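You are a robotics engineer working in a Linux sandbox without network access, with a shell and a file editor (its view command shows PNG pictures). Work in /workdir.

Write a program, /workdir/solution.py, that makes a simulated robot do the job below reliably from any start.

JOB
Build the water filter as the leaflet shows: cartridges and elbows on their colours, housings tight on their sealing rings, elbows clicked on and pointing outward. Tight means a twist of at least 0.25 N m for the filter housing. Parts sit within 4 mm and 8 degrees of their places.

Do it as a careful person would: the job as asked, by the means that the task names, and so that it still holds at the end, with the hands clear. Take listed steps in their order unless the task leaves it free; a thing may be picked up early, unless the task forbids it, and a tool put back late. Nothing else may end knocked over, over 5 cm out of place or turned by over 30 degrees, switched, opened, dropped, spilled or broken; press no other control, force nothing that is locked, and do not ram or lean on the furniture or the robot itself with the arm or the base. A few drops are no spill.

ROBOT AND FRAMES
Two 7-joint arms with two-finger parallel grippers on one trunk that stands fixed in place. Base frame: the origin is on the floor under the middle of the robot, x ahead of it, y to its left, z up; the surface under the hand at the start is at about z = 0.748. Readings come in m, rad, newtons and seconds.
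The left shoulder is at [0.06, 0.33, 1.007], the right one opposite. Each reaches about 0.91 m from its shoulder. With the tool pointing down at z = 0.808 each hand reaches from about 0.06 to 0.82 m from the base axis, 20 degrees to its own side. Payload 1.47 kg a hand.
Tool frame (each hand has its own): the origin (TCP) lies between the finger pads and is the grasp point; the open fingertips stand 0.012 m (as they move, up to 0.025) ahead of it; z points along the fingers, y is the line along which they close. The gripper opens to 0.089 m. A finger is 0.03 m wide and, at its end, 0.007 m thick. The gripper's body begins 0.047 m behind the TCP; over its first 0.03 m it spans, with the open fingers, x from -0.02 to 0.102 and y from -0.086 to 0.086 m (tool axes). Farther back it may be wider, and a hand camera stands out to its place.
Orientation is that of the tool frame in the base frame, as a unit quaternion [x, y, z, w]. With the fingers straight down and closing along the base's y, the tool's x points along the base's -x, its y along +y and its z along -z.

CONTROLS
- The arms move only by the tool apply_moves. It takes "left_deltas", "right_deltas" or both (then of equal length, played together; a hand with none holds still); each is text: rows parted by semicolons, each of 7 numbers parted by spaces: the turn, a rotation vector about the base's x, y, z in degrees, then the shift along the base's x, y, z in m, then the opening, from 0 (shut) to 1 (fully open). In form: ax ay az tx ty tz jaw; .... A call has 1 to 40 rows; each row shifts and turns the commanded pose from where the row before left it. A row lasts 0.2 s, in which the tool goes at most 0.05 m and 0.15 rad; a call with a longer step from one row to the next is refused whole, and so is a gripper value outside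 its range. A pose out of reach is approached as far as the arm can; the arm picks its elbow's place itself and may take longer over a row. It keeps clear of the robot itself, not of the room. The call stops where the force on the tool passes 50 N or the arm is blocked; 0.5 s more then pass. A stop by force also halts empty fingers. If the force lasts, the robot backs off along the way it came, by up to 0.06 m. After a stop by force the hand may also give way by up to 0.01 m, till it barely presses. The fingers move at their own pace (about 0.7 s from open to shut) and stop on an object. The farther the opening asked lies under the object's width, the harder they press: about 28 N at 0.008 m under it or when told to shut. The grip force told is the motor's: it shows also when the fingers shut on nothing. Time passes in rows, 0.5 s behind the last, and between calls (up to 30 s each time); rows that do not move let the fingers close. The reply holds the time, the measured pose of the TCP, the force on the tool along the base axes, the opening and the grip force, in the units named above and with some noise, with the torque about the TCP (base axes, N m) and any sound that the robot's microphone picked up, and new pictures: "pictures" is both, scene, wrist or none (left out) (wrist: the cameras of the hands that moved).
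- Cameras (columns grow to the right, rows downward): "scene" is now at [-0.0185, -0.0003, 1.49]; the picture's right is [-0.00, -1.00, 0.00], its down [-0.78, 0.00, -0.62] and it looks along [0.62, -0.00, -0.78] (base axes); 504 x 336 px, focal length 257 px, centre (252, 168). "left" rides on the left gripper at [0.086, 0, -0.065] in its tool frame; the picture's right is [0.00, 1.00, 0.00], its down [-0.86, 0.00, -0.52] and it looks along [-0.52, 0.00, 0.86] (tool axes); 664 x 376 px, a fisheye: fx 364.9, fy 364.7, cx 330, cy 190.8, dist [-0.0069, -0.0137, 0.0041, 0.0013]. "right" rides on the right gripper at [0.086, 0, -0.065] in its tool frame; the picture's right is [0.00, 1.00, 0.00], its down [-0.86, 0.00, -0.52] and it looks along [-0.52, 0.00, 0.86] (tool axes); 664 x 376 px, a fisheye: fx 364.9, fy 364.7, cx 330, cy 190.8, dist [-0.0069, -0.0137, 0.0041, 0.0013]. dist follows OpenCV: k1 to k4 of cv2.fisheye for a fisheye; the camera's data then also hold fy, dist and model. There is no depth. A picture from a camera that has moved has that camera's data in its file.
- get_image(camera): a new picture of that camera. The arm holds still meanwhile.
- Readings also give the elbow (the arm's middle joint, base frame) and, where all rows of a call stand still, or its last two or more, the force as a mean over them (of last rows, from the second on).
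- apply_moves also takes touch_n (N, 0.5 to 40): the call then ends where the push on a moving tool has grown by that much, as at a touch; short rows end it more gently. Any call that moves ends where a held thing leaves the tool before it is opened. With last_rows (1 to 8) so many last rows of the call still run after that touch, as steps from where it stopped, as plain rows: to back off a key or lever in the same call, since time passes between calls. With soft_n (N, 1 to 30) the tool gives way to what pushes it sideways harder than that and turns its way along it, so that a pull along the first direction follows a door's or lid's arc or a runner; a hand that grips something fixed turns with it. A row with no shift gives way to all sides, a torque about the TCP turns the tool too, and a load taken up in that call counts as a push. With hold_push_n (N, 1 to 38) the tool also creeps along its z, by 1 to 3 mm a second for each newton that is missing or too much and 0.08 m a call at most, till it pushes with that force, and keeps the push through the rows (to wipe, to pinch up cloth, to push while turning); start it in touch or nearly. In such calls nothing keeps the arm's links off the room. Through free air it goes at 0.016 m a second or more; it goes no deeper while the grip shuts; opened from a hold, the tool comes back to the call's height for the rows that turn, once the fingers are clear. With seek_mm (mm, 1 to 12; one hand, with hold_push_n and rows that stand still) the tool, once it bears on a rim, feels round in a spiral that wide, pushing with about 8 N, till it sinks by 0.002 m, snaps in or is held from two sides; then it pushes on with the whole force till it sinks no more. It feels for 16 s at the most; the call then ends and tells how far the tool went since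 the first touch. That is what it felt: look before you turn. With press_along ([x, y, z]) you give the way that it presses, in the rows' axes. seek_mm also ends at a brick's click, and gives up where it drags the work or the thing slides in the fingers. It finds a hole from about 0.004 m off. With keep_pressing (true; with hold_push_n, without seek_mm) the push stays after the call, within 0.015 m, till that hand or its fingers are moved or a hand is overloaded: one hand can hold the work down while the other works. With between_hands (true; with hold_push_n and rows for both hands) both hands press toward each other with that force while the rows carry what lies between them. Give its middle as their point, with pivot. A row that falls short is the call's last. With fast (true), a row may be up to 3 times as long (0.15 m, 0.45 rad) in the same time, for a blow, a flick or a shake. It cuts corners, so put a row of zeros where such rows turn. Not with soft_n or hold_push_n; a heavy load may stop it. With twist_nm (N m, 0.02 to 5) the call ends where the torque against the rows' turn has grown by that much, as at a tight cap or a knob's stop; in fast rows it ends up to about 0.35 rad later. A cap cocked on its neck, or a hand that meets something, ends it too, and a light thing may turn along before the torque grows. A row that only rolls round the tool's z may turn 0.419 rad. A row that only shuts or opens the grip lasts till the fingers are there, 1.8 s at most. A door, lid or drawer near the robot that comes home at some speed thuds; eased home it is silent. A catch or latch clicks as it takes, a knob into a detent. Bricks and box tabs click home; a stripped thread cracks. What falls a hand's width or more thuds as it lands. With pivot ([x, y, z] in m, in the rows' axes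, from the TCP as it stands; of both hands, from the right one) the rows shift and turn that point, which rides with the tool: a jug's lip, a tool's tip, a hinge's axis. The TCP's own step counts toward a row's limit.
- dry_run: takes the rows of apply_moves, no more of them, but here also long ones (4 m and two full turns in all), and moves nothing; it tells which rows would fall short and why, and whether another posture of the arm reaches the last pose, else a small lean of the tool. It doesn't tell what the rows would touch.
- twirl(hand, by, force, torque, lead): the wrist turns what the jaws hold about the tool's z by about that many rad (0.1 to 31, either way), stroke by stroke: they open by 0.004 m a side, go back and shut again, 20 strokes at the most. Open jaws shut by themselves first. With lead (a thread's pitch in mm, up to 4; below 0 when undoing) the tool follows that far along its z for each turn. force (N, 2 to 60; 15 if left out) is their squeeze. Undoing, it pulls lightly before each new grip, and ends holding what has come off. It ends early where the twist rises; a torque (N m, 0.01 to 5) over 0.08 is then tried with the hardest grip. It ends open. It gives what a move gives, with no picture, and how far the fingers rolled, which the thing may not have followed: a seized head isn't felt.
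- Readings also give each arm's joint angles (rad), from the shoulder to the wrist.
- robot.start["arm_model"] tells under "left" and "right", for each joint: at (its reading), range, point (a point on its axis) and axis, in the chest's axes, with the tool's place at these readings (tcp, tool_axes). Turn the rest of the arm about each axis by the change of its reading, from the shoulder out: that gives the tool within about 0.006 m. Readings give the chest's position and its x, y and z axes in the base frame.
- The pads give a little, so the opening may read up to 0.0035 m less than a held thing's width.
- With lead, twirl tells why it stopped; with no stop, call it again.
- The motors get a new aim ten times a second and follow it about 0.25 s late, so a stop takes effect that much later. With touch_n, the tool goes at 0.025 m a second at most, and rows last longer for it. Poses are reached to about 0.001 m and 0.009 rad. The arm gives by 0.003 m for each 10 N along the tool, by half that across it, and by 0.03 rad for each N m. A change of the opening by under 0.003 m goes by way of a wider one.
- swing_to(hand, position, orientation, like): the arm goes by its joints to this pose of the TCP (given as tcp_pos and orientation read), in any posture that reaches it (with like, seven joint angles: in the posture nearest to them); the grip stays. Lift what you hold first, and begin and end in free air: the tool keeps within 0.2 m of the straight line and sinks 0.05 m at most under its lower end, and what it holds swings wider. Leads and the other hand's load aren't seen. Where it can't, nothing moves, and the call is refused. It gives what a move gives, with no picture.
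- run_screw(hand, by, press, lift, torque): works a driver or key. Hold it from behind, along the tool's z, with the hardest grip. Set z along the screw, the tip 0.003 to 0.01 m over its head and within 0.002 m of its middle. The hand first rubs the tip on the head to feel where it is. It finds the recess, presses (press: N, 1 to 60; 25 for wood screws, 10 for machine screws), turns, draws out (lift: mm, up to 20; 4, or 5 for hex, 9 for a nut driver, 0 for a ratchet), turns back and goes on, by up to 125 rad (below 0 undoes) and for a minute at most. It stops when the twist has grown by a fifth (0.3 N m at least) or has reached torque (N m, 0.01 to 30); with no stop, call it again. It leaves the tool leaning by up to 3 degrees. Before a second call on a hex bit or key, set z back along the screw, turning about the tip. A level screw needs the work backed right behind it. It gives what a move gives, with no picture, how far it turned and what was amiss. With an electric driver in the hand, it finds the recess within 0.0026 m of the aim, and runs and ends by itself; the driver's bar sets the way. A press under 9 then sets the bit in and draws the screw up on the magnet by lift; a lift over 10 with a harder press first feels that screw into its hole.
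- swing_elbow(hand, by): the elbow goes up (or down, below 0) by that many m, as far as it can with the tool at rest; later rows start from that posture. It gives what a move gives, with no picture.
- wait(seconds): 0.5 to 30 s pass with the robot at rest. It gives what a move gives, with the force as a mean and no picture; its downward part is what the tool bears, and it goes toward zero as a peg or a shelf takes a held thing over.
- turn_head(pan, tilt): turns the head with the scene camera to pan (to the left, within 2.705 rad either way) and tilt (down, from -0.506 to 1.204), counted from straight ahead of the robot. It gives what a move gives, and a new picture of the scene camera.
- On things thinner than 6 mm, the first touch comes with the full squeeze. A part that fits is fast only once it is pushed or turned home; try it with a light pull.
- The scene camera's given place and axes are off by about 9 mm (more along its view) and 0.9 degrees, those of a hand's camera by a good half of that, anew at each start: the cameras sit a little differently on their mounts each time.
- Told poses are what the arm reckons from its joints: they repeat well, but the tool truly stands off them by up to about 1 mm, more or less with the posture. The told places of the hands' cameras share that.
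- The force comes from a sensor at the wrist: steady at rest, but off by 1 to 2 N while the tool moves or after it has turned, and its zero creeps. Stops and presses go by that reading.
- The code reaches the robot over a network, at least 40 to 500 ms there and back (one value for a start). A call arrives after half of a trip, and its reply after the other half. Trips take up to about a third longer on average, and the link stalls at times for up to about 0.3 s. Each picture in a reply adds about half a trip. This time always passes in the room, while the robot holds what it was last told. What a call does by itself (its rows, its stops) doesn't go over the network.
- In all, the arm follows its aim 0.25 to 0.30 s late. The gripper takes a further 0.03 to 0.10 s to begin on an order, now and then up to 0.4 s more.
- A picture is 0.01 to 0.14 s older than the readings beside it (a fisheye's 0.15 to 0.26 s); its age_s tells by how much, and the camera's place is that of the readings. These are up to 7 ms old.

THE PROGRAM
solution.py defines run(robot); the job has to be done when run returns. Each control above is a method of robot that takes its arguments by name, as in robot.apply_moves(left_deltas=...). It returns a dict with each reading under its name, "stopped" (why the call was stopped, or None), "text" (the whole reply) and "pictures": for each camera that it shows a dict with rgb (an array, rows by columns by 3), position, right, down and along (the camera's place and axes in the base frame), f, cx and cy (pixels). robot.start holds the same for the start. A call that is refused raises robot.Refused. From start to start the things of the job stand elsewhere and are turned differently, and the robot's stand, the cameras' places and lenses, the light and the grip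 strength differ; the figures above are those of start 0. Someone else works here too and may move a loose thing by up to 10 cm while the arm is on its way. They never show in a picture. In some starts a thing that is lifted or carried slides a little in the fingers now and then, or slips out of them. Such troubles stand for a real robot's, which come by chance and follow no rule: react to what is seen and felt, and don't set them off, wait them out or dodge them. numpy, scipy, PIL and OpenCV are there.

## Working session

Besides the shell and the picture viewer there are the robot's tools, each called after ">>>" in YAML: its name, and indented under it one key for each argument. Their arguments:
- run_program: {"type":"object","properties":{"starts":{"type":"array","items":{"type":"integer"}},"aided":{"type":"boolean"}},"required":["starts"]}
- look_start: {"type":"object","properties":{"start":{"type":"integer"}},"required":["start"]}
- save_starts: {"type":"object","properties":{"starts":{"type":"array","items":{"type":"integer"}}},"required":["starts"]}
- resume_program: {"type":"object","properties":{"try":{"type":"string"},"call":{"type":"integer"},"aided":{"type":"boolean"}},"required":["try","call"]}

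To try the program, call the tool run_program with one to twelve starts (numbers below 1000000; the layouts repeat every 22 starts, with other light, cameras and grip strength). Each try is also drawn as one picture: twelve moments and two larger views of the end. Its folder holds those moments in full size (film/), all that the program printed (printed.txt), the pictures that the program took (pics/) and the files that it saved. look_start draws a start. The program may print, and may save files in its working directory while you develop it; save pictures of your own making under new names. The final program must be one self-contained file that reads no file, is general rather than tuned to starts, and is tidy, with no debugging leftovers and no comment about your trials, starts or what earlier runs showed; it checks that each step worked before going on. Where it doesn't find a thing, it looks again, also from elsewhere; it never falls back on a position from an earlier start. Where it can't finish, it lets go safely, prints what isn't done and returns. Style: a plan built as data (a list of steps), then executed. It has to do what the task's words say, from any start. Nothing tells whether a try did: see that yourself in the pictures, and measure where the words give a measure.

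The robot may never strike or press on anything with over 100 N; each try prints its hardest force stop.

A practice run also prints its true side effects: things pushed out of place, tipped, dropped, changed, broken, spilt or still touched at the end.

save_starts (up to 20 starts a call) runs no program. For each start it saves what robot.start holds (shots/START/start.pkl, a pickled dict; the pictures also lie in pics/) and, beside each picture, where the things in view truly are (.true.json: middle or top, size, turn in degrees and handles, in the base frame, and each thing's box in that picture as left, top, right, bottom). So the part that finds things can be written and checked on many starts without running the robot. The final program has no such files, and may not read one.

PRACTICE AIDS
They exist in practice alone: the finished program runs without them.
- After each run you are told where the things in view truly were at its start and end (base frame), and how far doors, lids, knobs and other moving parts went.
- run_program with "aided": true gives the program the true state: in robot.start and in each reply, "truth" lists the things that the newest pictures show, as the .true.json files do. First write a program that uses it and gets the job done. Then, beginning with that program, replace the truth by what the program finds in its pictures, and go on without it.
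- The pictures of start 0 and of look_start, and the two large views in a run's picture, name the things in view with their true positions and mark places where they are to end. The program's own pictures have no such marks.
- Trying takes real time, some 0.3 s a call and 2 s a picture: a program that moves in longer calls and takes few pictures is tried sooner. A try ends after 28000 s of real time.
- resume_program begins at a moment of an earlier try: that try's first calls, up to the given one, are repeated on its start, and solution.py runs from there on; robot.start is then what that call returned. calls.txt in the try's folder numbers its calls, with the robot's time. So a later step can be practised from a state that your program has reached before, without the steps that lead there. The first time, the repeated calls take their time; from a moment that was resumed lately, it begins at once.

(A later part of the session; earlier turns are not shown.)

```bash
cd /workdir; mkdir -p dev; cat > dev/common.py <<'E'
import pickle, json, numpy as np, cv2, glob, os
def load(s):
    return pickle.load(open(f'/workdir/shots/{s}/start.pkl','rb'))
def truth(s):
    out=[]
    for c in ('scene','left','right'):
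        for t in json.load(open(f'/workdir/shots/{s}/pics/000_{c}.true.json'))['things']:
            if not any(o['name']==t['name'] and o['centre']==t['centre'] for o in out): out.append(t)
    return out
E
cd dev; python3 -c "
from common import *
for s in range(24):
    print('---',s, load(s)['chest position'], load(s)['left_tcp_pos'], load(s)['right_tcp_pos'])
    for t in sorted(truth(s),key=lambda t:t['name'].split()[-1]+t['name']): print('  ',t['name'],t['centre'],t['size'],t['yaw'],t['tilt'],t['foot_top_z'],[k for k in t if k not in ('name','centre','size','yaw','tilt','foot_top_z','box')] or '')
"
python3 -c "
from common import *
ims=[load(s)['pictures']['scene']['rgb'] for s in range(24)]
for k in range(2):
  g=np.vstack([np.hstack(ims[k*12+i*3:k*12+i*3+3]) for i in range(4)])
  cv2.imwrite(f'm{k}.png',g[...,::-1])
"
```

```text
--- 0 [0.0001, -0.0, 1.0069] [0.4322, 0.1662, 1.047] [0.4333, -0.1624, 1.0383]
   filter base [0.67, 0.04, 0.79] [0.33, 0.11, 0.06] -90.0 0 [0.76, 0.82] 
   green draining board [0.62, 0.04, 0.758] [0.66, 0.3, 0.02] -90.0 0 [0.748, 0.768] 
   black filter cartridge [0.72, 0.405, 0.788] [0.036, 0.036, 0.08] 33.0 0 [0.748, 0.828] 
   blue filter cartridge [0.478, 0.206, 0.8] [0.036, 0.036, 0.08] 113.0 0 [0.76, 0.84] 
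   white filter cartridge [0.761, 0.141, 0.8] [0.036, 0.036, 0.08] -176.0 0 [0.76, 0.84] 
   blue elbow connector [0.439, 0.12, 0.764] [0.027, 0.02, 0.033] 0.0 0 [0.748, 0.781] 
   red elbow connector [0.45, -0.033, 0.764] [0.027, 0.02, 0.033] -12.0 0 [0.748, 0.781] 
   filter housing [0.405, -0.138, 0.777] [0.059, 0.059, 0.099] 96.0 90 [0.737, 0.817] 
   filter housing [0.757, -0.178, 0.809] [0.059, 0.059, 0.099] 81.0 0 [0.76, 0.859] 
   filter housing [0.556, -0.289, 0.809] [0.059, 0.059, 0.099] -146.0 0 [0.76, 0.859] 
   sealing ring [0.525, 0.13, 0.77] [0.059, 0.059, 0.004] -90.0 0 [0.768, 0.773] 
   sealing ring [0.525, 0.04, 0.77] [0.059, 0.059, 0.004] -90.0 0 [0.768, 0.773] 
   sealing ring [0.525, -0.05, 0.77] [0.059, 0.059, 0.004] -90.0 0 [0.768, 0.773] 
--- 1 [0.0001, 0.0001, 1.0069] [0.4129, 0.2087, 1.0892] [0.4472, -0.1192, 1.0403]
   filter base [0.68, 0.109, 0.79] [0.33, 0.11, 0.06] -90.0 0 [0.76, 0.82] 
   green draining board [0.63, 0.109, 0.758] [0.66, 0.3, 0.02] -90.0 0 [0.748, 0.768] 
   black filter cartridge [0.441, 0.235, 0.788] [0.036, 0.036, 0.08] 163.0 0 [0.748, 0.828] 
   blue filter cartridge [0.441, 0.321, 0.788] [0.036, 0.036, 0.08] -161.0 0 [0.748, 0.828] 
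   white filter cartridge [0.853, 0.376, 0.766] [0.036, 0.036, 0.08] 88.0 90 [0.741, 0.791] 
   blue elbow connector [0.762, 0.227, 0.776] [0.027, 0.02, 0.033] -23.0 0 [0.76, 0.793] 
   red elbow connector [0.452, -0.073, 0.759] [0.027, 0.02, 0.033] 89.0 90 [0.745, 0.772] 
   filter housing [0.406, -0.141, 0.778] [0.059, 0.059, 0.099] 93.0 90 [0.736, 0.819] 
   filter housing [0.837, -0.198, 0.777] [0.059, 0.059, 0.099] -94.0 90 [0.737, 0.817] 
   filter housing [0.671, -0.302, 0.778] [0.059, 0.059, 0.099] 180.0 90 [0.738, 0.817] 
   sealing ring [0.534, 0.198, 0.77] [0.059, 0.059, 0.004] -90.0 0 [0.768, 0.773] 
   sealing ring [0.535, 0.108, 0.77] [0.059, 0.059, 0.004] -90.0 0 [0.768, 0.773] 
   sealing ring [0.535, 0.018, 0.77] [0.059, 0.059, 0.004] -90.0 0 [0.768, 0.773] 
--- 2 [-0.0001, -0.0001, 1.0069] [0.4191, 0.1961, 1.0487] [0.3729, -0.12, 1.0891]
   filter base [0.67, 0.025, 0.79] [0.33, 0.11, 0.06] -89.0 0 [0.76, 0.82] 
   green draining board [0.62, 0.025, 0.758] [0.66, 0.3, 0.02] -89.0 0 [0.748, 0.768] 
   black filter cartridge [0.723, 0.251, 0.8] [0.036, 0.036, 0.08] 80.0 0 [0.76, 0.84] 
   blue filter cartridge [0.472, 0.41, 0.766] [0.036, 0.036, 0.08] 3.0 90 [0.741, 0.791] 
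   white filter cartridge [0.504, 0.291, 0.8] [0.036, 0.036, 0.08] -75.0 0 [0.76, 0.84] 
   blue elbow connector [0.555, 0.257, 0.776] [0.027, 0.02, 0.033] -64.0 0 [0.76, 0.793] 
   red elbow connector [0.744, -0.291, 0.776] [0.027, 0.02, 0.033] -132.0 0 [0.76, 0.793] 
   filter housing [0.619, -0.382, 0.778] [0.059, 0.059, 0.099] 0.0 90 [0.745, 0.81] 
   filter housing [0.73, -0.213, 0.809] [0.059, 0.059, 0.099] -138.0 0 [0.76, 0.859] 
   filter housing [0.397, -0.22, 0.777] [0.059, 0.059, 0.099] -89.0 90 [0.735, 0.819] 
   sealing ring [0.523, 0.113, 0.77] [0.059, 0.059, 0.004] -89.0 0 [0.768, 0.773] 
   sealing ring [0.525, 0.023, 0.77] [0.059, 0.059, 0.004] -89.0 0 [0.768, 0.773] 
   sealing ring [0.526, -0.067, 0.77] [0.059, 0.059, 0.004] -89.0 0 [0.768, 0.773] 
--- 3 [0.0002, -0.0001, 1.007] [0.4365, 0.1541, 1.0143] [0.3458, -0.184, 1.1141]
   filter base [0.715, -0.051, 0.79] [0.33, 0.11, 0.06] -87.0 0 [0.76, 0.82] 
   green draining board [0.665, -0.054, 0.758] [0.66, 0.3, 0.02] -87.0 0 [0.748, 0.768] 
   black filter cartridge [0.772, 0.356, 0.788] [0.036, 0.036, 0.08] 49.0 0 [0.748, 0.828] 
   blue filter cartridge [0.633, 0.218, 0.8] [0.036, 0.036, 0.08] -102.0 0 [0.76, 0.84] 
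   white filter cartridge [0.452, -0.076, 0.766] [0.036, 0.036, 0.08] -83.0 90 [0.742, 0.79] 
   blue elbow connector [0.483, 0.09, 0.757] [0.027, 0.02, 0.033] -85.0 90 [0.745, 0.769] 
   red elbow connector [0.743, -0.284, 0.776] [0.027, 0.02, 0.033] 37.0 0 [0.76, 0.793] 
   filter housing [0.738, -0.417, 0.797] [0.059, 0.059, 0.099] -77.0 0 [0.748, 0.847] 
   filter housing [0.618, -0.335, 0.809] [0.059, 0.059, 0.099] 30.0 0 [0.76, 0.859] 
   filter housing [0.46, -0.283, 0.778] [0.059, 0.059, 0.099] -80.0 90 [0.737, 0.818] 
   sealing ring [0.566, 0.031, 0.77] [0.059, 0.059, 0.004] -87.0 0 [0.768, 0.773] 
   sealing ring [0.57, -0.059, 0.77] [0.059, 0.059, 0.004] -87.0 0 [0.768, 0.773] 
   sealing ring [0.575, -0.149, 0.77] [0.059, 0.059, 0.004] -87.0 0 [0.768, 0.773] 
--- 4 [-0.0001, -0.0, 1.007] [0.3822, 0.2608, 1.0592] [0.3843, -0.0761, 1.0807]
   filter base [0.717, 0.095, 0.79] [0.33, 0.11, 0.06] -90.0 0 [0.76, 0.82] 
   green draining board [0.667, 0.095, 0.758] [0.66, 0.3, 0.02] -90.0 0 [0.748, 0.768] 
   black filter cartridge [0.876, 0.392, 0.766] [0.036, 0.036, 0.08] 93.0 90 [0.744, 0.788] 
   blue filter cartridge [0.664, 0.305, 0.8] [0.036, 0.036, 0.08] -45.0 0 [0.76, 0.84] 
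   white filter cartridge [0.47, 0.08, 0.788] [0.036, 0.036, 0.08] -41.0 0 [0.748, 0.828] 
   blue elbow connector [0.525, 0.342, 0.776] [0.027, 0.02, 0.033] 128.0 0 [0.76, 0.793] 
   red elbow connector [0.814, 0.09, 0.776] [0.027, 0.02, 0.033] 124.0 0 [0.76, 0.793] 
   filter housing [0.709, -0.276, 0.797] [0.059, 0.059, 0.099] 6.0 0 [0.748, 0.847] 
   filter housing [0.734, -0.156, 0.809] [0.059, 0.059, 0.099] 94.0 0 [0.76, 0.859] 
   filter housing [0.556, -0.136, 0.809] [0.059, 0.059, 0.099] -130.0 0 [0.76, 0.859] 
   sealing ring [0.571, 0.184, 0.77] [0.059, 0.059, 0.004] -90.0 0 [0.768, 0.773] 
   sealing ring [0.572, 0.094, 0.77] [0.059, 0.059, 0.004] -90.0 0 [0.768, 0.773] 
   sealing ring [0.572, 0.004, 0.77] [0.059, 0.059, 0.004] -90.0 0 [0.768, 0.773] 
--- 5 [-0.0001, -0.0001, 1.0071] [0.4355, 0.1566, 1.0561] [0.3704, -0.1271, 1.0903]
   filter base [0.672, 0.017, 0.79] [0.33, 0.11, 0.06] -89.0 0 [0.76, 0.82] 
   green draining board [0.622, 0.016, 0.758] [0.66, 0.3, 0.02] -89.0 0 [0.748, 0.768] 
   black filter cartridge [0.604, 0.307, 0.8] [0.036, 0.036, 0.08] 117.0 0 [0.76, 0.84] 
   blue filter cartridge [0.757, 0.221, 0.8] [0.036, 0.036, 0.08] 179.0 0 [0.76, 0.84] 
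   white filter cartridge [0.422, 0.161, 0.788] [0.036, 0.036, 0.08] -122.0 0 [0.748, 0.828] 
   blue elbow connector [0.741, 0.393, 0.764] [0.027, 0.02, 0.033] -164.0 0 [0.748, 0.781] 
   red elbow connector [0.43, -0.078, 0.764] [0.027, 0.02, 0.033] -49.0 0 [0.748, 0.781] 
   filter housing [0.69, -0.393, 0.778] [0.059, 0.059, 0.099] 8.0 90 [0.738, 0.817] 
   filter housing [0.424, -0.216, 0.777] [0.059, 0.059, 0.099] -95.0 90 [0.736, 0.819] 
   filter housing [0.576, -0.257, 0.809] [0.059, 0.059, 0.099] -133.0 0 [0.76, 0.859] 
   sealing ring [0.526, 0.105, 0.77] [0.059, 0.059, 0.004] -89.0 0 [0.768, 0.773] 
   sealing ring [0.527, 0.015, 0.77] [0.059, 0.059, 0.004] -89.0 0 [0.768, 0.773] 
   sealing ring [0.528, -0.075, 0.77] [0.059, 0.059, 0.004] -89.0 0 [0.768, 0.773] 
--- 6 [-0.0001, 0.0002, 1.007] [0.3468, 0.1823, 1.1217] [0.453, -0.0957, 1.0427]
   filter base [0.675, 0.014, 0.79] [0.33, 0.11, 0.06] -90.0 0 [0.76, 0.82] 
   green draining board [0.625, 0.014, 0.758] [0.66, 0.3, 0.02] -90.0 0 [0.748, 0.768] 
   black filter cartridge [0.419, 0.222, 0.765] [0.036, 0.036, 0.08] 92.0 90 [0.743, 0.787] 
   blue filter cartridge [0.487, 0.314, 0.8] [0.036, 0.036, 0.08] 48.0 0 [0.76, 0.84] 
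   white filter cartridge [0.583, 0.235, 0.8] [0.036, 0.036, 0.08] 28.0 0 [0.76, 0.84] 
   blue elbow connector [0.453, 0.151, 0.757] [0.027, 0.02, 0.033] 88.0 90 [0.745, 0.769] 
   red elbow connector [0.427, 0.022, 0.764] [0.027, 0.02, 0.033] -139.0 0 [0.748, 0.781] 
   filter housing [0.419, -0.262, 0.777] [0.059, 0.059, 0.099] 86.0 90 [0.743, 0.811] 
   filter housing [0.81, -0.352, 0.777] [0.059, 0.059, 0.099] 45.0 90 [0.743, 0.811] 
   filter housing [0.414, -0.062, 0.797] [0.059, 0.059, 0.099] -152.0 0 [0.748, 0.847] 
   sealing ring [0.53, 0.104, 0.77] [0.059, 0.059, 0.004] -90.0 0 [0.768, 0.773] 
   sealing ring [0.53, 0.014, 0.77] [0.059, 0.059, 0.004] -90.0 0 [0.768, 0.773] 
   sealing ring [0.53, -0.076, 0.77] [0.059, 0.059, 0.004] -90.0 0 [0.768, 0.773] 
--- 7 [0.0, -0.0, 1.0072] [0.5023, 0.0975, 1.0286] [0.394, -0.2432, 1.0923]
   filter base [0.67, -0.06, 0.79] [0.33, 0.11, 0.06] -90.0 0 [0.76, 0.82] 
   green draining board [0.62, -0.06, 0.758] [0.66, 0.3, 0.02] -90.0 0 [0.748, 0.768] 
   black filter cartridge [0.608, 0.302, 0.788] [0.036, 0.036, 0.08] -67.0 0 [0.748, 0.828] 
   blue filter cartridge [0.525, 0.108, 0.8] [0.036, 0.036, 0.08] -69.0 0 [0.76, 0.84] 
   white filter cartridge [0.5, 0.221, 0.8] [0.036, 0.036, 0.08] 45.0 0 [0.76, 0.84] 
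   blue elbow connector [0.44, -0.104, 0.764] [0.027, 0.02, 0.033] 17.0 0 [0.748, 0.781] 
   red elbow connector [0.646, -0.271, 0.776] [0.027, 0.02, 0.033] -77.0 0 [0.76, 0.793] 
   filter housing [0.54, -0.376, 0.809] [0.059, 0.059, 0.099] 57.0 0 [0.76, 0.859] 
   filter housing [0.403, -0.26, 0.777] [0.059, 0.059, 0.099] -85.0 90 [0.737, 0.817] 
   filter housing [0.823, -0.389, 0.777] [0.059, 0.059, 0.099] -109.0 90 [0.735, 0.819] 
   sealing ring [0.525, 0.03, 0.77] [0.059, 0.059, 0.004] -90.0 0 [0.768, 0.773] 
   sealing ring [0.525, -0.06, 0.77] [0.059, 0.059, 0.004] -90.0 0 [0.768, 0.773] 
   sealing ring [0.525, -0.15, 0.77] [0.059, 0.059, 0.004] -90.0 0 [0.768, 0.773] 
--- 8 [0.0, -0.0001, 1.0069] [0.3551, 0.1651, 1.0981] [0.374, -0.1157, 1.0712]
   filter base [0.681, 0.04, 0.79] [0.33, 0.11, 0.06] -90.0 0 [0.76, 0.82] 
   green draining board [0.631, 0.039, 0.758] [0.66, 0.3, 0.02] -90.0 0 [0.748, 0.768] 
   black filter cartridge [0.662, 0.299, 0.8] [0.036, 0.036, 0.08] 170.0 0 [0.76, 0.84] 
   blue filter cartridge [0.536, 0.334, 0.8] [0.036, 0.036, 0.08] 86.0 0 [0.76, 0.84] 
   white filter cartridge [0.421, 0.161, 0.765] [0.036, 0.036, 0.08] -90.0 90 [0.743, 0.787] 
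   blue elbow connector [0.514, 0.268, 0.776] [0.027, 0.02, 0.033] 173.0 0 [0.76, 0.793] 
   red elbow connector [0.442, -0.058, 0.764] [0.027, 0.02, 0.033] 26.0 0 [0.748, 0.781] 
   filter housing [0.538, -0.195, 0.809] [0.059, 0.059, 0.099] -11.0 0 [0.76, 0.859] 
   filter housing [0.723, -0.371, 0.777] [0.059, 0.059, 0.099] 175.0 90 [0.743, 0.811] 
   filter housing [0.613, -0.34, 0.777] [0.059, 0.059, 0.099] 0.0 90 [0.743, 0.811] 
   sealing ring [0.536, 0.129, 0.77] [0.059, 0.059, 0.004] -90.0 0 [0.768, 0.773] 
   sealing ring [0.536, 0.039, 0.77] [0.059, 0.059, 0.004] -90.0 0 [0.768, 0.773] 
   sealing ring [0.536, -0.051, 0.77] [0.059, 0.059, 0.004] -90.0 0 [0.768, 0.773] 
--- 9 [-0.0002, -0.0, 1.0071] [0.4065, 0.2209, 1.0939] [0.4394, -0.1465, 1.0553]
   filter base [0.67, 0.14, 0.79] [0.33, 0.11, 0.06] -90.0 0 [0.76, 0.82] 
   green draining board [0.62, 0.14, 0.758] [0.66, 0.3, 0.02] -90.0 0 [0.748, 0.768] 
   black filter cartridge [0.622, 0.514, 0.788] [0.036, 0.036, 0.08] 104.0 0 [0.748, 0.828] 
   blue filter cartridge [0.767, 0.036, 0.8] [0.036, 0.036, 0.08] 160.0 0 [0.76, 0.84] 
   white filter cartridge [0.601, 0.425, 0.8] [0.036, 0.036, 0.08] 159.0 0 [0.76, 0.84] 
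   blue elbow connector [0.447, 0.264, 0.764] [0.027, 0.02, 0.033] 84.0 0 [0.748, 0.781] 
   red elbow connector [0.483, -0.029, 0.776] [0.027, 0.02, 0.033] 75.0 0 [0.76, 0.793] 
   filter housing [0.564, -0.121, 0.809] [0.059, 0.059, 0.099] 4.0 0 [0.76, 0.859] 
   filter housing [0.681, -0.126, 0.809] [0.059, 0.059, 0.099] 73.0 0 [0.76, 0.859] 
   filter housing [0.401, -0.137, 0.777] [0.059, 0.059, 0.099] 89.0 90 [0.737, 0.817] 
   sealing ring [0.525, 0.23, 0.77] [0.059, 0.059, 0.004] -90.0 0 [0.768, 0.773] 
   sealing ring [0.525, 0.14, 0.77] [0.059, 0.059, 0.004] -90.0 0 [0.768, 0.773] 
   sealing ring [0.525, 0.05, 0.77] [0.059, 0.059, 0.004] -90.0 0 [0.768, 0.773] 
--- 10 [-0.0, 0.0001, 1.0069] [0.3417, 0.1907, 1.1205] [0.4923, -0.0763, 1.1118]
   filter base [0.67, 0.09, 0.79] [0.33, 0.11, 0.06] -90.0 0 [0.76, 0.82] 
   green draining board [0.62, 0.09, 0.758] [0.66, 0.3, 0.02] -90.0 0 [0.748, 0.768] 
   black filter cartridge [0.435, 0.298, 0.788] [0.036, 0.036, 0.08] 148.0 0 [0.748, 0.828] 
   blue filter cartridge [0.574, 0.332, 0.8] [0.036, 0.036, 0.08] -160.0 0 [0.76, 0.84] 
   white filter cartridge [0.492, 0.361, 0.8] [0.036, 0.036, 0.08] -97.0 0 [0.76, 0.84] 
   blue elbow connector [0.538, 0.437, 0.757] [0.027, 0.02, 0.033] -171.0 90 [0.745, 0.769] 
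   red elbow connector [0.575, -0.263, 0.757] [0.027, 0.02, 0.033] 2.0 90 [0.745, 0.769] 
   filter housing [0.437, 0.054, 0.797] [0.059, 0.059, 0.099] -45.0 0 [0.748, 0.847] 
   filter housing [0.484, -0.191, 0.809] [0.059, 0.059, 0.099] -169.0 0 [0.76, 0.859] 
   filter housing [0.725, -0.132, 0.809] [0.059, 0.059, 0.099] -90.0 0 [0.76, 0.859] 
   sealing ring [0.525, 0.18, 0.77] [0.059, 0.059, 0.004] -90.0 0 [0.768, 0.773] 
   sealing ring [0.525, 0.09, 0.77] [0.059, 0.059, 0.004] -90.0 0 [0.768, 0.773] 
   sealing ring [0.525, 0.0, 0.77] [0.059, 0.059, 0.004] -90.0 0 [0.768, 0.773] 
--- 11 [0.0002, -0.0001, 1.0071] [0.44, 0.2306, 1.0713] [0.3667, -0.1376, 1.0814]
   filter base [0.67, 0.04, 0.79] [0.33, 0.11, 0.06] -90.0 0 [0.76, 0.82] 
   green draining board [0.62, 0.04, 0.758] [0.66, 0.3, 0.02] -90.0 0 [0.748, 0.768] 
   black filter cartridge [0.828, 0.348, 0.765] [0.036, 0.036, 0.08] -90.0 90 [0.74, 0.791] 
   blue filter cartridge [0.55, 0.34, 0.8] [0.036, 0.036, 0.08] 135.0 0 [0.76, 0.84] 
   white filter cartridge [0.636, 0.344, 0.8] [0.036, 0.036, 0.08] -21.0 0 [0.76, 0.84] 
   blue elbow connector [0.463, 0.071, 0.764] [0.027, 0.02, 0.033] 14.0 0 [0.748, 0.781] 
   red elbow connector [0.754, -0.309, 0.757] [0.027, 0.02, 0.033] 9.0 90 [0.745, 0.769] 
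   filter housing [0.426, -0.057, 0.797] [0.059, 0.059, 0.099] -173.0 0 [0.748, 0.847] 
   filter housing [0.493, -0.164, 0.809] [0.059, 0.059, 0.099] 169.0 0 [0.76, 0.859] 
   filter housing [0.725, -0.182, 0.809] [0.059, 0.059, 0.099] -90.0 0 [0.76, 0.859] 
   sealing ring [0.525, 0.13, 0.77] [0.059, 0.059, 0.004] -90.0 0 [0.768, 0.773] 
   sealing ring [0.525, 0.04, 0.77] [0.059, 0.059, 0.004] -90.0 0 [0.768, 0.773] 
   sealing ring [0.525, -0.05, 0.77] [0.059, 0.059, 0.004] -90.0 0 [0.768, 0.773] 
--- 12 [-0.0001, -0.0, 1.007] [0.4383, 0.2378, 1.0339] [0.4353, -0.1573, 1.0397]
   filter base [0.67, 0.09, 0.79] [0.33, 0.11, 0.06] -90.0 0 [0.76, 0.82] 
   green draining board [0.62, 0.09, 0.758] [0.66, 0.3, 0.02] -90.0 0 [0.748, 0.768] 
   black filter cartridge [0.442, 0.235, 0.788] [0.036, 0.036, 0.08] 104.0 0 [0.748, 0.828] 
   blue filter cartridge [0.388, 0.293, 0.766] [0.036, 0.036, 0.08] 93.0 90 [0.741, 0.791] 
   white filter cartridge [0.623, 0.384, 0.8] [0.036, 0.036, 0.08] 47.0 0 [0.76, 0.84] 
   blue elbow connector [0.703, 0.463, 0.764] [0.027, 0.02, 0.033] 150.0 0 [0.748, 0.781] 
   red elbow connector [0.722, -0.238, 0.776] [0.027, 0.02, 0.033] -8.0 0 [0.76, 0.793] 
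   filter housing [0.415, 0.038, 0.797] [0.059, 0.059, 0.099] -84.0 0 [0.748, 0.847] 
   filter housing [0.583, -0.159, 0.809] [0.059, 0.059, 0.099] -19.0 0 [0.76, 0.859] 
   filter housing [0.753, -0.132, 0.809] [0.059, 0.059, 0.099] -94.0 0 [0.76, 0.859] 
   sealing ring [0.525, 0.18, 0.77] [0.059, 0.059, 0.004] -90.0 0 [0.768, 0.773] 
   sealing ring [0.525, 0.09, 0.77] [0.059, 0.059, 0.004] -90.0 0 [0.768, 0.773] 
   sealing ring [0.525, 0.0, 0.77] [0.059, 0.059, 0.004] -90.0 0 [0.768, 0.773] 
--- 13 [-0.0001, 0.0001, 1.0071] [0.4833, 0.2545, 1.0157] [0.3717, -0.1232, 1.1167]
   filter base [0.72, 0.04, 0.79] [0.33, 0.11, 0.06] -90.0 0 [0.76, 0.82] 
   green draining board [0.67, 0.04, 0.758] [0.66, 0.3, 0.02] -90.0 0 [0.748, 0.768] 
   black filter cartridge [0.496, 0.307, 0.788] [0.036, 0.036, 0.08] 43.0 0 [0.748, 0.828] 
   blue filter cartridge [0.765, 0.398, 0.788] [0.036, 0.036, 0.08] 33.0 0 [0.748, 0.828] 
   white filter cartridge [0.466, 0.22, 0.788] [0.036, 0.036, 0.08] 75.0 0 [0.748, 0.828] 
   blue elbow connector [0.732, 0.274, 0.776] [0.027, 0.02, 0.033] 169.0 0 [0.76, 0.793] 
   red elbow connector [0.477, 0.119, 0.764] [0.027, 0.02, 0.033] -93.0 0 [0.748, 0.781] 
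   filter housing [0.584, -0.265, 0.809] [0.059, 0.059, 0.099] -50.0 0 [0.76, 0.859] 
   filter housing [0.446, -0.11, 0.777] [0.059, 0.059, 0.099] -85.0 90 [0.737, 0.817] 
   filter housing [0.601, -0.177, 0.809] [0.059, 0.059, 0.099] 176.0 0 [0.76, 0.859] 
   sealing ring [0.575, 0.13, 0.77] [0.059, 0.059, 0.004] -90.0 0 [0.768, 0.773] 
   sealing ring [0.575, 0.04, 0.77] [0.059, 0.059, 0.004] -90.0 0 [0.768, 0.773] 
   sealing ring [0.575, -0.05, 0.77] [0.059, 0.059, 0.004] -90.0 0 [0.768, 0.773] 
--- 14 [-0.0, -0.0, 1.007] [0.403, 0.2265, 1.0726] [0.438, -0.1494, 1.0374]
   filter base [0.711, 0.046, 0.79] [0.33, 0.11, 0.06] -91.0 0 [0.76, 0.82] 
   green draining board [0.661, 0.047, 0.758] [0.66, 0.3, 0.02] -91.0 0 [0.748, 0.768] 
   black filter cartridge [0.681, 0.345, 0.8] [0.036, 0.036, 0.08] 179.0 0 [0.76, 0.84] 
   blue filter cartridge [0.791, 0.251, 0.8] [0.036, 0.036, 0.08] -46.0 0 [0.76, 0.84] 
   white filter cartridge [0.556, 0.279, 0.8] [0.036, 0.036, 0.08] 56.0 0 [0.76, 0.84] 
   blue elbow connector [0.506, 0.333, 0.764] [0.027, 0.02, 0.033] -36.0 0 [0.748, 0.781] 
   red elbow connector [0.669, -0.182, 0.776] [0.027, 0.02, 0.033] -169.0 0 [0.76, 0.793] 
   filter housing [0.543, -0.262, 0.809] [0.059, 0.059, 0.099] -5.0 0 [0.76, 0.859] 
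   filter housing [0.574, -0.152, 0.809] [0.059, 0.059, 0.099] 150.0 0 [0.76, 0.859] 
   filter housing [0.648, -0.251, 0.809] [0.059, 0.059, 0.099] -68.0 0 [0.76, 0.859] 
   sealing ring [0.568, 0.139, 0.77] [0.059, 0.059, 0.004] -91.0 0 [0.768, 0.772] 
   sealing ring [0.566, 0.049, 0.77] [0.059, 0.059, 0.004] -91.0 0 [0.768, 0.772] 
   sealing ring [0.565, -0.041, 0.77] [0.059, 0.059, 0.004] -91.0 0 [0.768, 0.772] 
--- 15 [0.0001, 0.0002, 1.0072] [0.3369, 0.1997, 1.1212] [0.3767, -0.1069, 1.0841]
   filter base [0.669, 0.018, 0.79] [0.33, 0.11, 0.06] -91.0 0 [0.76, 0.82] 
   green draining board [0.619, 0.018, 0.758] [0.66, 0.3, 0.02] -91.0 0 [0.748, 0.768] 
   black filter cartridge [0.647, 0.291, 0.8] [0.036, 0.036, 0.08] -48.0 0 [0.76, 0.84] 
   blue filter cartridge [0.479, 0.277, 0.8] [0.036, 0.036, 0.08] -23.0 0 [0.76, 0.84] 
   white filter cartridge [0.424, 0.1, 0.788] [0.036, 0.036, 0.08] -16.0 0 [0.748, 0.828] 
   blue elbow connector [0.575, 0.321, 0.776] [0.027, 0.02, 0.033] -120.0 0 [0.76, 0.793] 
   red elbow connector [0.467, -0.192, 0.776] [0.027, 0.02, 0.033] -60.0 0 [0.76, 0.793] 
   filter housing [0.534, -0.369, 0.777] [0.059, 0.059, 0.099] -178.0 90 [0.735, 0.819] 
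   filter housing [0.723, -0.299, 0.809] [0.059, 0.059, 0.099] -4.0 0 [0.76, 0.859] 
   filter housing [0.646, -0.213, 0.809] [0.059, 0.059, 0.099] 179.0 0 [0.76, 0.859] 
   sealing ring [0.526, 0.11, 0.77] [0.059, 0.059, 0.004] -91.0 0 [0.768, 0.773] 
   sealing ring [0.524, 0.02, 0.77] [0.059, 0.059, 0.004] -91.0 0 [0.768, 0.773] 
   sealing ring [0.523, -0.07, 0.77] [0.059, 0.059, 0.004] -91.0 0 [0.768, 0.773] 
--- 16 [0.0, 0.0001, 1.0068] [0.389, 0.251, 1.0697] [0.505, -0.0927, 1.0116]
   filter base [0.66, 0.103, 0.79] [0.33, 0.11, 0.06] -88.0 0 [0.76, 0.82] 
   green draining board [0.61, 0.101, 0.758] [0.66, 0.3, 0.02] -88.0 0 [0.748, 0.768] 
   black filter cartridge [0.743, 0.385, 0.8] [0.036, 0.036, 0.08] 109.0 0 [0.76, 0.84] 
   blue filter cartridge [0.531, 0.274, 0.8] [0.036, 0.036, 0.08] -154.0 0 [0.76, 0.84] 
   white filter cartridge [0.468, 0.382, 0.8] [0.036, 0.036, 0.08] 83.0 0 [0.76, 0.84] 
   blue elbow connector [0.522, -0.051, 0.776] [0.027, 0.02, 0.033] -82.0 0 [0.76, 0.793] 
   red elbow connector [0.415, 0.092, 0.764] [0.027, 0.02, 0.033] -86.0 0 [0.748, 0.781] 
   filter housing [0.476, -0.163, 0.809] [0.059, 0.059, 0.099] -61.0 0 [0.76, 0.859] 
   filter housing [0.643, -0.214, 0.809] [0.059, 0.059, 0.099] 90.0 0 [0.76, 0.859] 
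   filter housing [0.76, -0.179, 0.809] [0.059, 0.059, 0.099] 81.0 0 [0.76, 0.859] 
   sealing ring [0.511, 0.186, 0.77] [0.059, 0.059, 0.004] -88.0 0 [0.768, 0.772] 
   sealing ring [0.515, 0.096, 0.77] [0.059, 0.059, 0.004] -88.0 0 [0.768, 0.772] 
   sealing ring [0.519, 0.006, 0.77] [0.059, 0.059, 0.004] -88.0 0 [0.768, 0.772] 
--- 17 [0.0, 0.0001, 1.007] [0.3727, 0.1208, 1.0754] [0.3896, -0.2492, 1.0895]
   filter base [0.67, -0.06, 0.79] [0.33, 0.11, 0.06] -90.0 0 [0.76, 0.82] 
   green draining board [0.62, -0.06, 0.758] [0.66, 0.3, 0.02] -90.0 0 [0.748, 0.768] 
   black filter cartridge [0.56, 0.181, 0.8] [0.036, 0.036, 0.08] -143.0 0 [0.76, 0.84] 
   blue filter cartridge [0.662, 0.199, 0.8] [0.036, 0.036, 0.08] -30.0 0 [0.76, 0.84] 
   white filter cartridge [0.76, -0.133, 0.8] [0.036, 0.036, 0.08] -103.0 0 [0.76, 0.84] 
   blue elbow connector [0.418, -0.015, 0.764] [0.027, 0.02, 0.033] 177.0 0 [0.748, 0.781] 
   red elbow connector [0.701, -0.268, 0.776] [0.027, 0.02, 0.033] -22.0 0 [0.76, 0.793] 
   filter housing [0.418, -0.117, 0.797] [0.059, 0.059, 0.099] 119.0 0 [0.748, 0.847] 
   filter housing [0.639, -0.46, 0.777] [0.059, 0.059, 0.099] 5.0 90 [0.743, 0.811] 
   filter housing [0.82, -0.344, 0.777] [0.059, 0.059, 0.099] -91.0 90 [0.737, 0.817] 
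   sealing ring [0.525, 0.03, 0.77] [0.059, 0.059, 0.004] -90.0 0 [0.768, 0.773] 
   sealing ring [0.525, -0.06, 0.77] [0.059, 0.059, 0.004] -90.0 0 [0.768, 0.773] 
   sealing ring [0.525, -0.15, 0.77] [0.059, 0.059, 0.004] -90.0 0 [0.768, 0.773] 
--- 18 [-0.0, -0.0, 1.007] [0.436, 0.2937, 1.0286] [0.4849, -0.0886, 1.0354]
   filter base [0.716, 0.173, 0.79] [0.33, 0.11, 0.06] -91.0 0 [0.76, 0.82] 
   green draining board [0.666, 0.174, 0.758] [0.66, 0.3, 0.02] -91.0 0 [0.748, 0.768] 
   black filter cartridge [0.563, 0.495, 0.8] [0.036, 0.036, 0.08] -149.0 0 [0.76, 0.84] 
   blue filter cartridge [0.652, 0.475, 0.8] [0.036, 0.036, 0.08] -173.0 0 [0.76, 0.84] 
   white filter cartridge [0.465, 0.224, 0.788] [0.036, 0.036, 0.08] -39.0 0 [0.748, 0.828] 
   blue elbow connector [0.835, 0.436, 0.764] [0.027, 0.02, 0.033] -61.0 0 [0.748, 0.781] 
   red elbow connector [0.692, -0.236, 0.764] [0.027, 0.02, 0.033] -69.0 0 [0.748, 0.781] 
   filter housing [0.568, -0.149, 0.809] [0.059, 0.059, 0.099] 173.0 0 [0.76, 0.859] 
   filter housing [0.523, -0.05, 0.809] [0.059, 0.059, 0.099] -129.0 0 [0.76, 0.859] 
   filter housing [0.696, -0.083, 0.809] [0.059, 0.059, 0.099] 102.0 0 [0.76, 0.859] 
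   sealing ring [0.572, 0.265, 0.77] [0.059, 0.059, 0.004] -91.0 0 [0.768, 0.772] 
   sealing ring [0.571, 0.175, 0.77] [0.059, 0.059, 0.004] -91.0 0 [0.768, 0.772] 
   sealing ring [0.57, 0.085, 0.77] [0.059, 0.059, 0.004] -91.0 0 [0.768, 0.772] 
--- 19 [-0.0002, -0.0001, 1.007] [0.4016, 0.2284, 1.0599] [0.3757, -0.1119, 1.1138]
   filter base [0.72, 0.14, 0.79] [0.33, 0.11, 0.06] -90.0 0 [0.76, 0.82] 
   green draining board [0.67, 0.14, 0.758] [0.66, 0.3, 0.02] -90.0 0 [0.748, 0.768] 
   black filter cartridge [0.794, 0.349, 0.8] [0.036, 0.036, 0.08] -132.0 0 [0.76, 0.84] 
   blue filter cartridge [0.596, 0.298, 0.8] [0.036, 0.036, 0.08] 150.0 0 [0.76, 0.84] 
   white filter cartridge [0.611, 0.421, 0.8] [0.036, 0.036, 0.08] -176.0 0 [0.76, 0.84] 
   blue elbow connector [0.526, 0.389, 0.776] [0.027, 0.02, 0.033] 155.0 0 [0.76, 0.793] 
   red elbow connector [0.761, -0.217, 0.764] [0.027, 0.02, 0.033] -102.0 0 [0.748, 0.781] 
   filter housing [0.471, -0.034, 0.797] [0.059, 0.059, 0.099] -11.0 0 [0.748, 0.847] 
   filter housing [0.8, -0.114, 0.809] [0.059, 0.059, 0.099] -62.0 0 [0.76, 0.859] 
   filter housing [0.613, -0.271, 0.778] [0.059, 0.059, 0.099] -3.0 90 [0.747, 0.808] 
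   sealing ring [0.575, 0.23, 0.77] [0.059, 0.059, 0.004] -90.0 0 [0.768, 0.773] 
   sealing ring [0.575, 0.14, 0.77] [0.059, 0.059, 0.004] -90.0 0 [0.768, 0.773] 
   sealing ring [0.575, 0.05, 0.77] [0.059, 0.059, 0.004] -90.0 0 [0.768, 0.773] 
--- 20 [0.0, -0.0001, 1.0071] [0.4362, 0.1549, 1.0431] [0.4513, -0.2099, 1.0785]
   filter base [0.67, -0.01, 0.79] [0.33, 0.11, 0.06] -90.0 0 [0.76, 0.82] 
   green draining board [0.62, -0.01, 0.758] [0.66, 0.3, 0.02] -90.0 0 [0.748, 0.768] 
   black filter cartridge [0.494, 0.273, 0.8] [0.036, 0.036, 0.08] -26.0 0 [0.76, 0.84] 
   blue filter cartridge [0.826, 0.283, 0.765] [0.036, 0.036, 0.08] 90.0 90 [0.74, 0.791] 
   white filter cartridge [0.665, 0.36, 0.788] [0.036, 0.036, 0.08] -95.0 0 [0.748, 0.828] 
   blue elbow connector [0.726, 0.336, 0.764] [0.027, 0.02, 0.033] -149.0 0 [0.748, 0.781] 
   red elbow connector [0.758, -0.138, 0.776] [0.027, 0.02, 0.033] -160.0 0 [0.76, 0.793] 
   filter housing [0.785, -0.388, 0.777] [0.059, 0.059, 0.099] 30.0 90 [0.743, 0.811] 
   filter housing [0.752, -0.238, 0.809] [0.059, 0.059, 0.099] -72.0 0 [0.76, 0.859] 
   filter housing [0.419, -0.153, 0.797] [0.059, 0.059, 0.099] 57.0 0 [0.748, 0.847] 
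   sealing ring [0.525, 0.08, 0.77] [0.059, 0.059, 0.004] -90.0 0 [0.768, 0.773] 
   sealing ring [0.525, -0.01, 0.77] [0.059, 0.059, 0.004] -90.0 0 [0.768, 0.773] 
   sealing ring [0.525, -0.1, 0.77] [0.059, 0.059, 0.004] -90.0 0 [0.768, 0.773] 
--- 21 [0.0001, 0.0001, 1.0069] [0.4046, 0.2244, 1.0988] [0.436, -0.1537, 1.0714]
   filter base [0.681, 0.085, 0.79] [0.33, 0.11, 0.06] 85.0 0 [0.76, 0.82] 
   green draining board [0.637, 0.067, 0.758] [0.66, 0.3, 0.02] -90.0 0 [0.748, 0.768] 
   black filter cartridge [0.412, 0.275, 0.766] [0.036, 0.036, 0.08] -85.0 90 [0.741, 0.791] 
   blue filter cartridge [0.765, 0.363, 0.8] [0.036, 0.036, 0.08] 27.0 0 [0.76, 0.84] 
   white filter cartridge [0.757, 0.299, 0.8] [0.036, 0.036, 0.08] -58.0 0 [0.76, 0.84] 
   blue elbow connector [0.512, 0.218, 0.776] [0.027, 0.02, 0.033] -174.0 0 [0.76, 0.793] 
   red elbow connector [0.42, 0.115, 0.764] [0.027, 0.02, 0.033] 43.0 0 [0.748, 0.781] 
   filter housing [0.489, -0.212, 0.809] [0.059, 0.059, 0.099] 33.0 0 [0.76, 0.859] 
   filter housing [0.618, -0.245, 0.809] [0.059, 0.059, 0.099] 129.0 0 [0.76, 0.859] 
   filter housing [0.62, -0.141, 0.809] [0.059, 0.059, 0.099] 25.0 0 [0.76, 0.859] 
   sealing ring [0.542, 0.157, 0.77] [0.059, 0.059, 0.004] -90.0 0 [0.768, 0.773] 
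   sealing ring [0.542, 0.067, 0.77] [0.059, 0.059, 0.004] -90.0 0 [0.768, 0.773] 
   sealing ring [0.542, -0.023, 0.77] [0.059, 0.059, 0.004] -90.0 0 [0.768, 0.773] 
--- 22 [-0.0001, 0.0, 1.007] [0.4204, 0.1937, 1.0122] [0.3546, -0.1667, 1.0917]
   filter base [0.67, 0.04, 0.79] [0.33, 0.11, 0.06] -90.0 0 [0.76, 0.82] 
   green draining board [0.62, 0.04, 0.758] [0.66, 0.3, 0.02] -90.0 0 [0.748, 0.768] 
   black filter cartridge [0.72, 0.405, 0.788] [0.036, 0.036, 0.08] 33.0 0 [0.748, 0.828] 
   blue filter cartridge [0.478, 0.206, 0.8] [0.036, 0.036, 0.08] 113.0 0 [0.76, 0.84] 
   white filter cartridge [0.761, 0.141, 0.8] [0.036, 0.036, 0.08] -176.0 0 [0.76, 0.84] 
   blue elbow connector [0.44, 0.12, 0.764] [0.027, 0.02, 0.033] 0.0 0 [0.748, 0.781] 
   red elbow connector [0.45, -0.033, 0.764] [0.027, 0.02, 0.033] -12.0 0 [0.748, 0.781] 
   filter housing [0.405, -0.138, 0.777] [0.059, 0.059, 0.099] 96.0 90 [0.737, 0.817] 
   filter housing [0.757, -0.178, 0.809] [0.059, 0.059, 0.099] 81.0 0 [0.76, 0.859] 
   filter housing [0.556, -0.289, 0.809] [0.059, 0.059, 0.099] -146.0 0 [0.76, 0.859] 
   sealing ring [0.525, 0.13, 0.77] [0.059, 0.059, 0.004] -90.0 0 [0.768, 0.773] 
   sealing ring [0.525, 0.04, 0.77] [0.059, 0.059, 0.004] -90.0 0 [0.768, 0.773] 
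   sealing ring [0.525, -0.05, 0.77] [0.059, 0.059, 0.004] -90.0 0 [0.768, 0.773] 
--- 23 [0.0001, -0.0, 1.0071] [0.383, 0.259, 1.0642] [0.3844, -0.0731, 1.0643]
   filter base [0.68, 0.109, 0.79] [0.33, 0.11, 0.06] -90.0 0 [0.76, 0.82] 
   green draining board [0.63, 0.109, 0.758] [0.66, 0.3, 0.02] -90.0 0 [0.748, 0.768] 
   black filter cartridge [0.441, 0.235, 0.788] [0.036, 0.036, 0.08] 163.0 0 [0.748, 0.828] 
   blue filter cartridge [0.441, 0.321, 0.788] [0.036, 0.036, 0.08] -161.0 0 [0.748, 0.828] 
   white filter cartridge [0.853, 0.376, 0.766] [0.036, 0.036, 0.08] 88.0 90 [0.741, 0.791] 
   blue elbow connector [0.762, 0.227, 0.776] [0.027, 0.02, 0.033] -23.0 0 [0.76, 0.793] 
   red elbow connector [0.452, -0.073, 0.759] [0.027, 0.02, 0.033] 89.0 90 [0.745, 0.772] 
   filter housing [0.406, -0.141, 0.778] [0.059, 0.059, 0.099] 93.0 90 [0.736, 0.819] 
   filter housing [0.837, -0.198, 0.777] [0.059, 0.059, 0.099] -94.0 90 [0.737, 0.817] 
   filter housing [0.671, -0.302, 0.778] [0.059, 0.059, 0.099] 180.0 90 [0.738, 0.817] 
   sealing ring [0.534, 0.198, 0.77] [0.059, 0.059, 0.004] -90.0 0 [0.768, 0.773] 
   sealing ring [0.535, 0.108, 0.77] [0.059, 0.059, 0.004] -90.0 0 [0.768, 0.773] 
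   sealing ring [0.535, 0.018, 0.77] [0.059, 0.059, 0.004] -90.0 0 [0.768, 0.773] 
```

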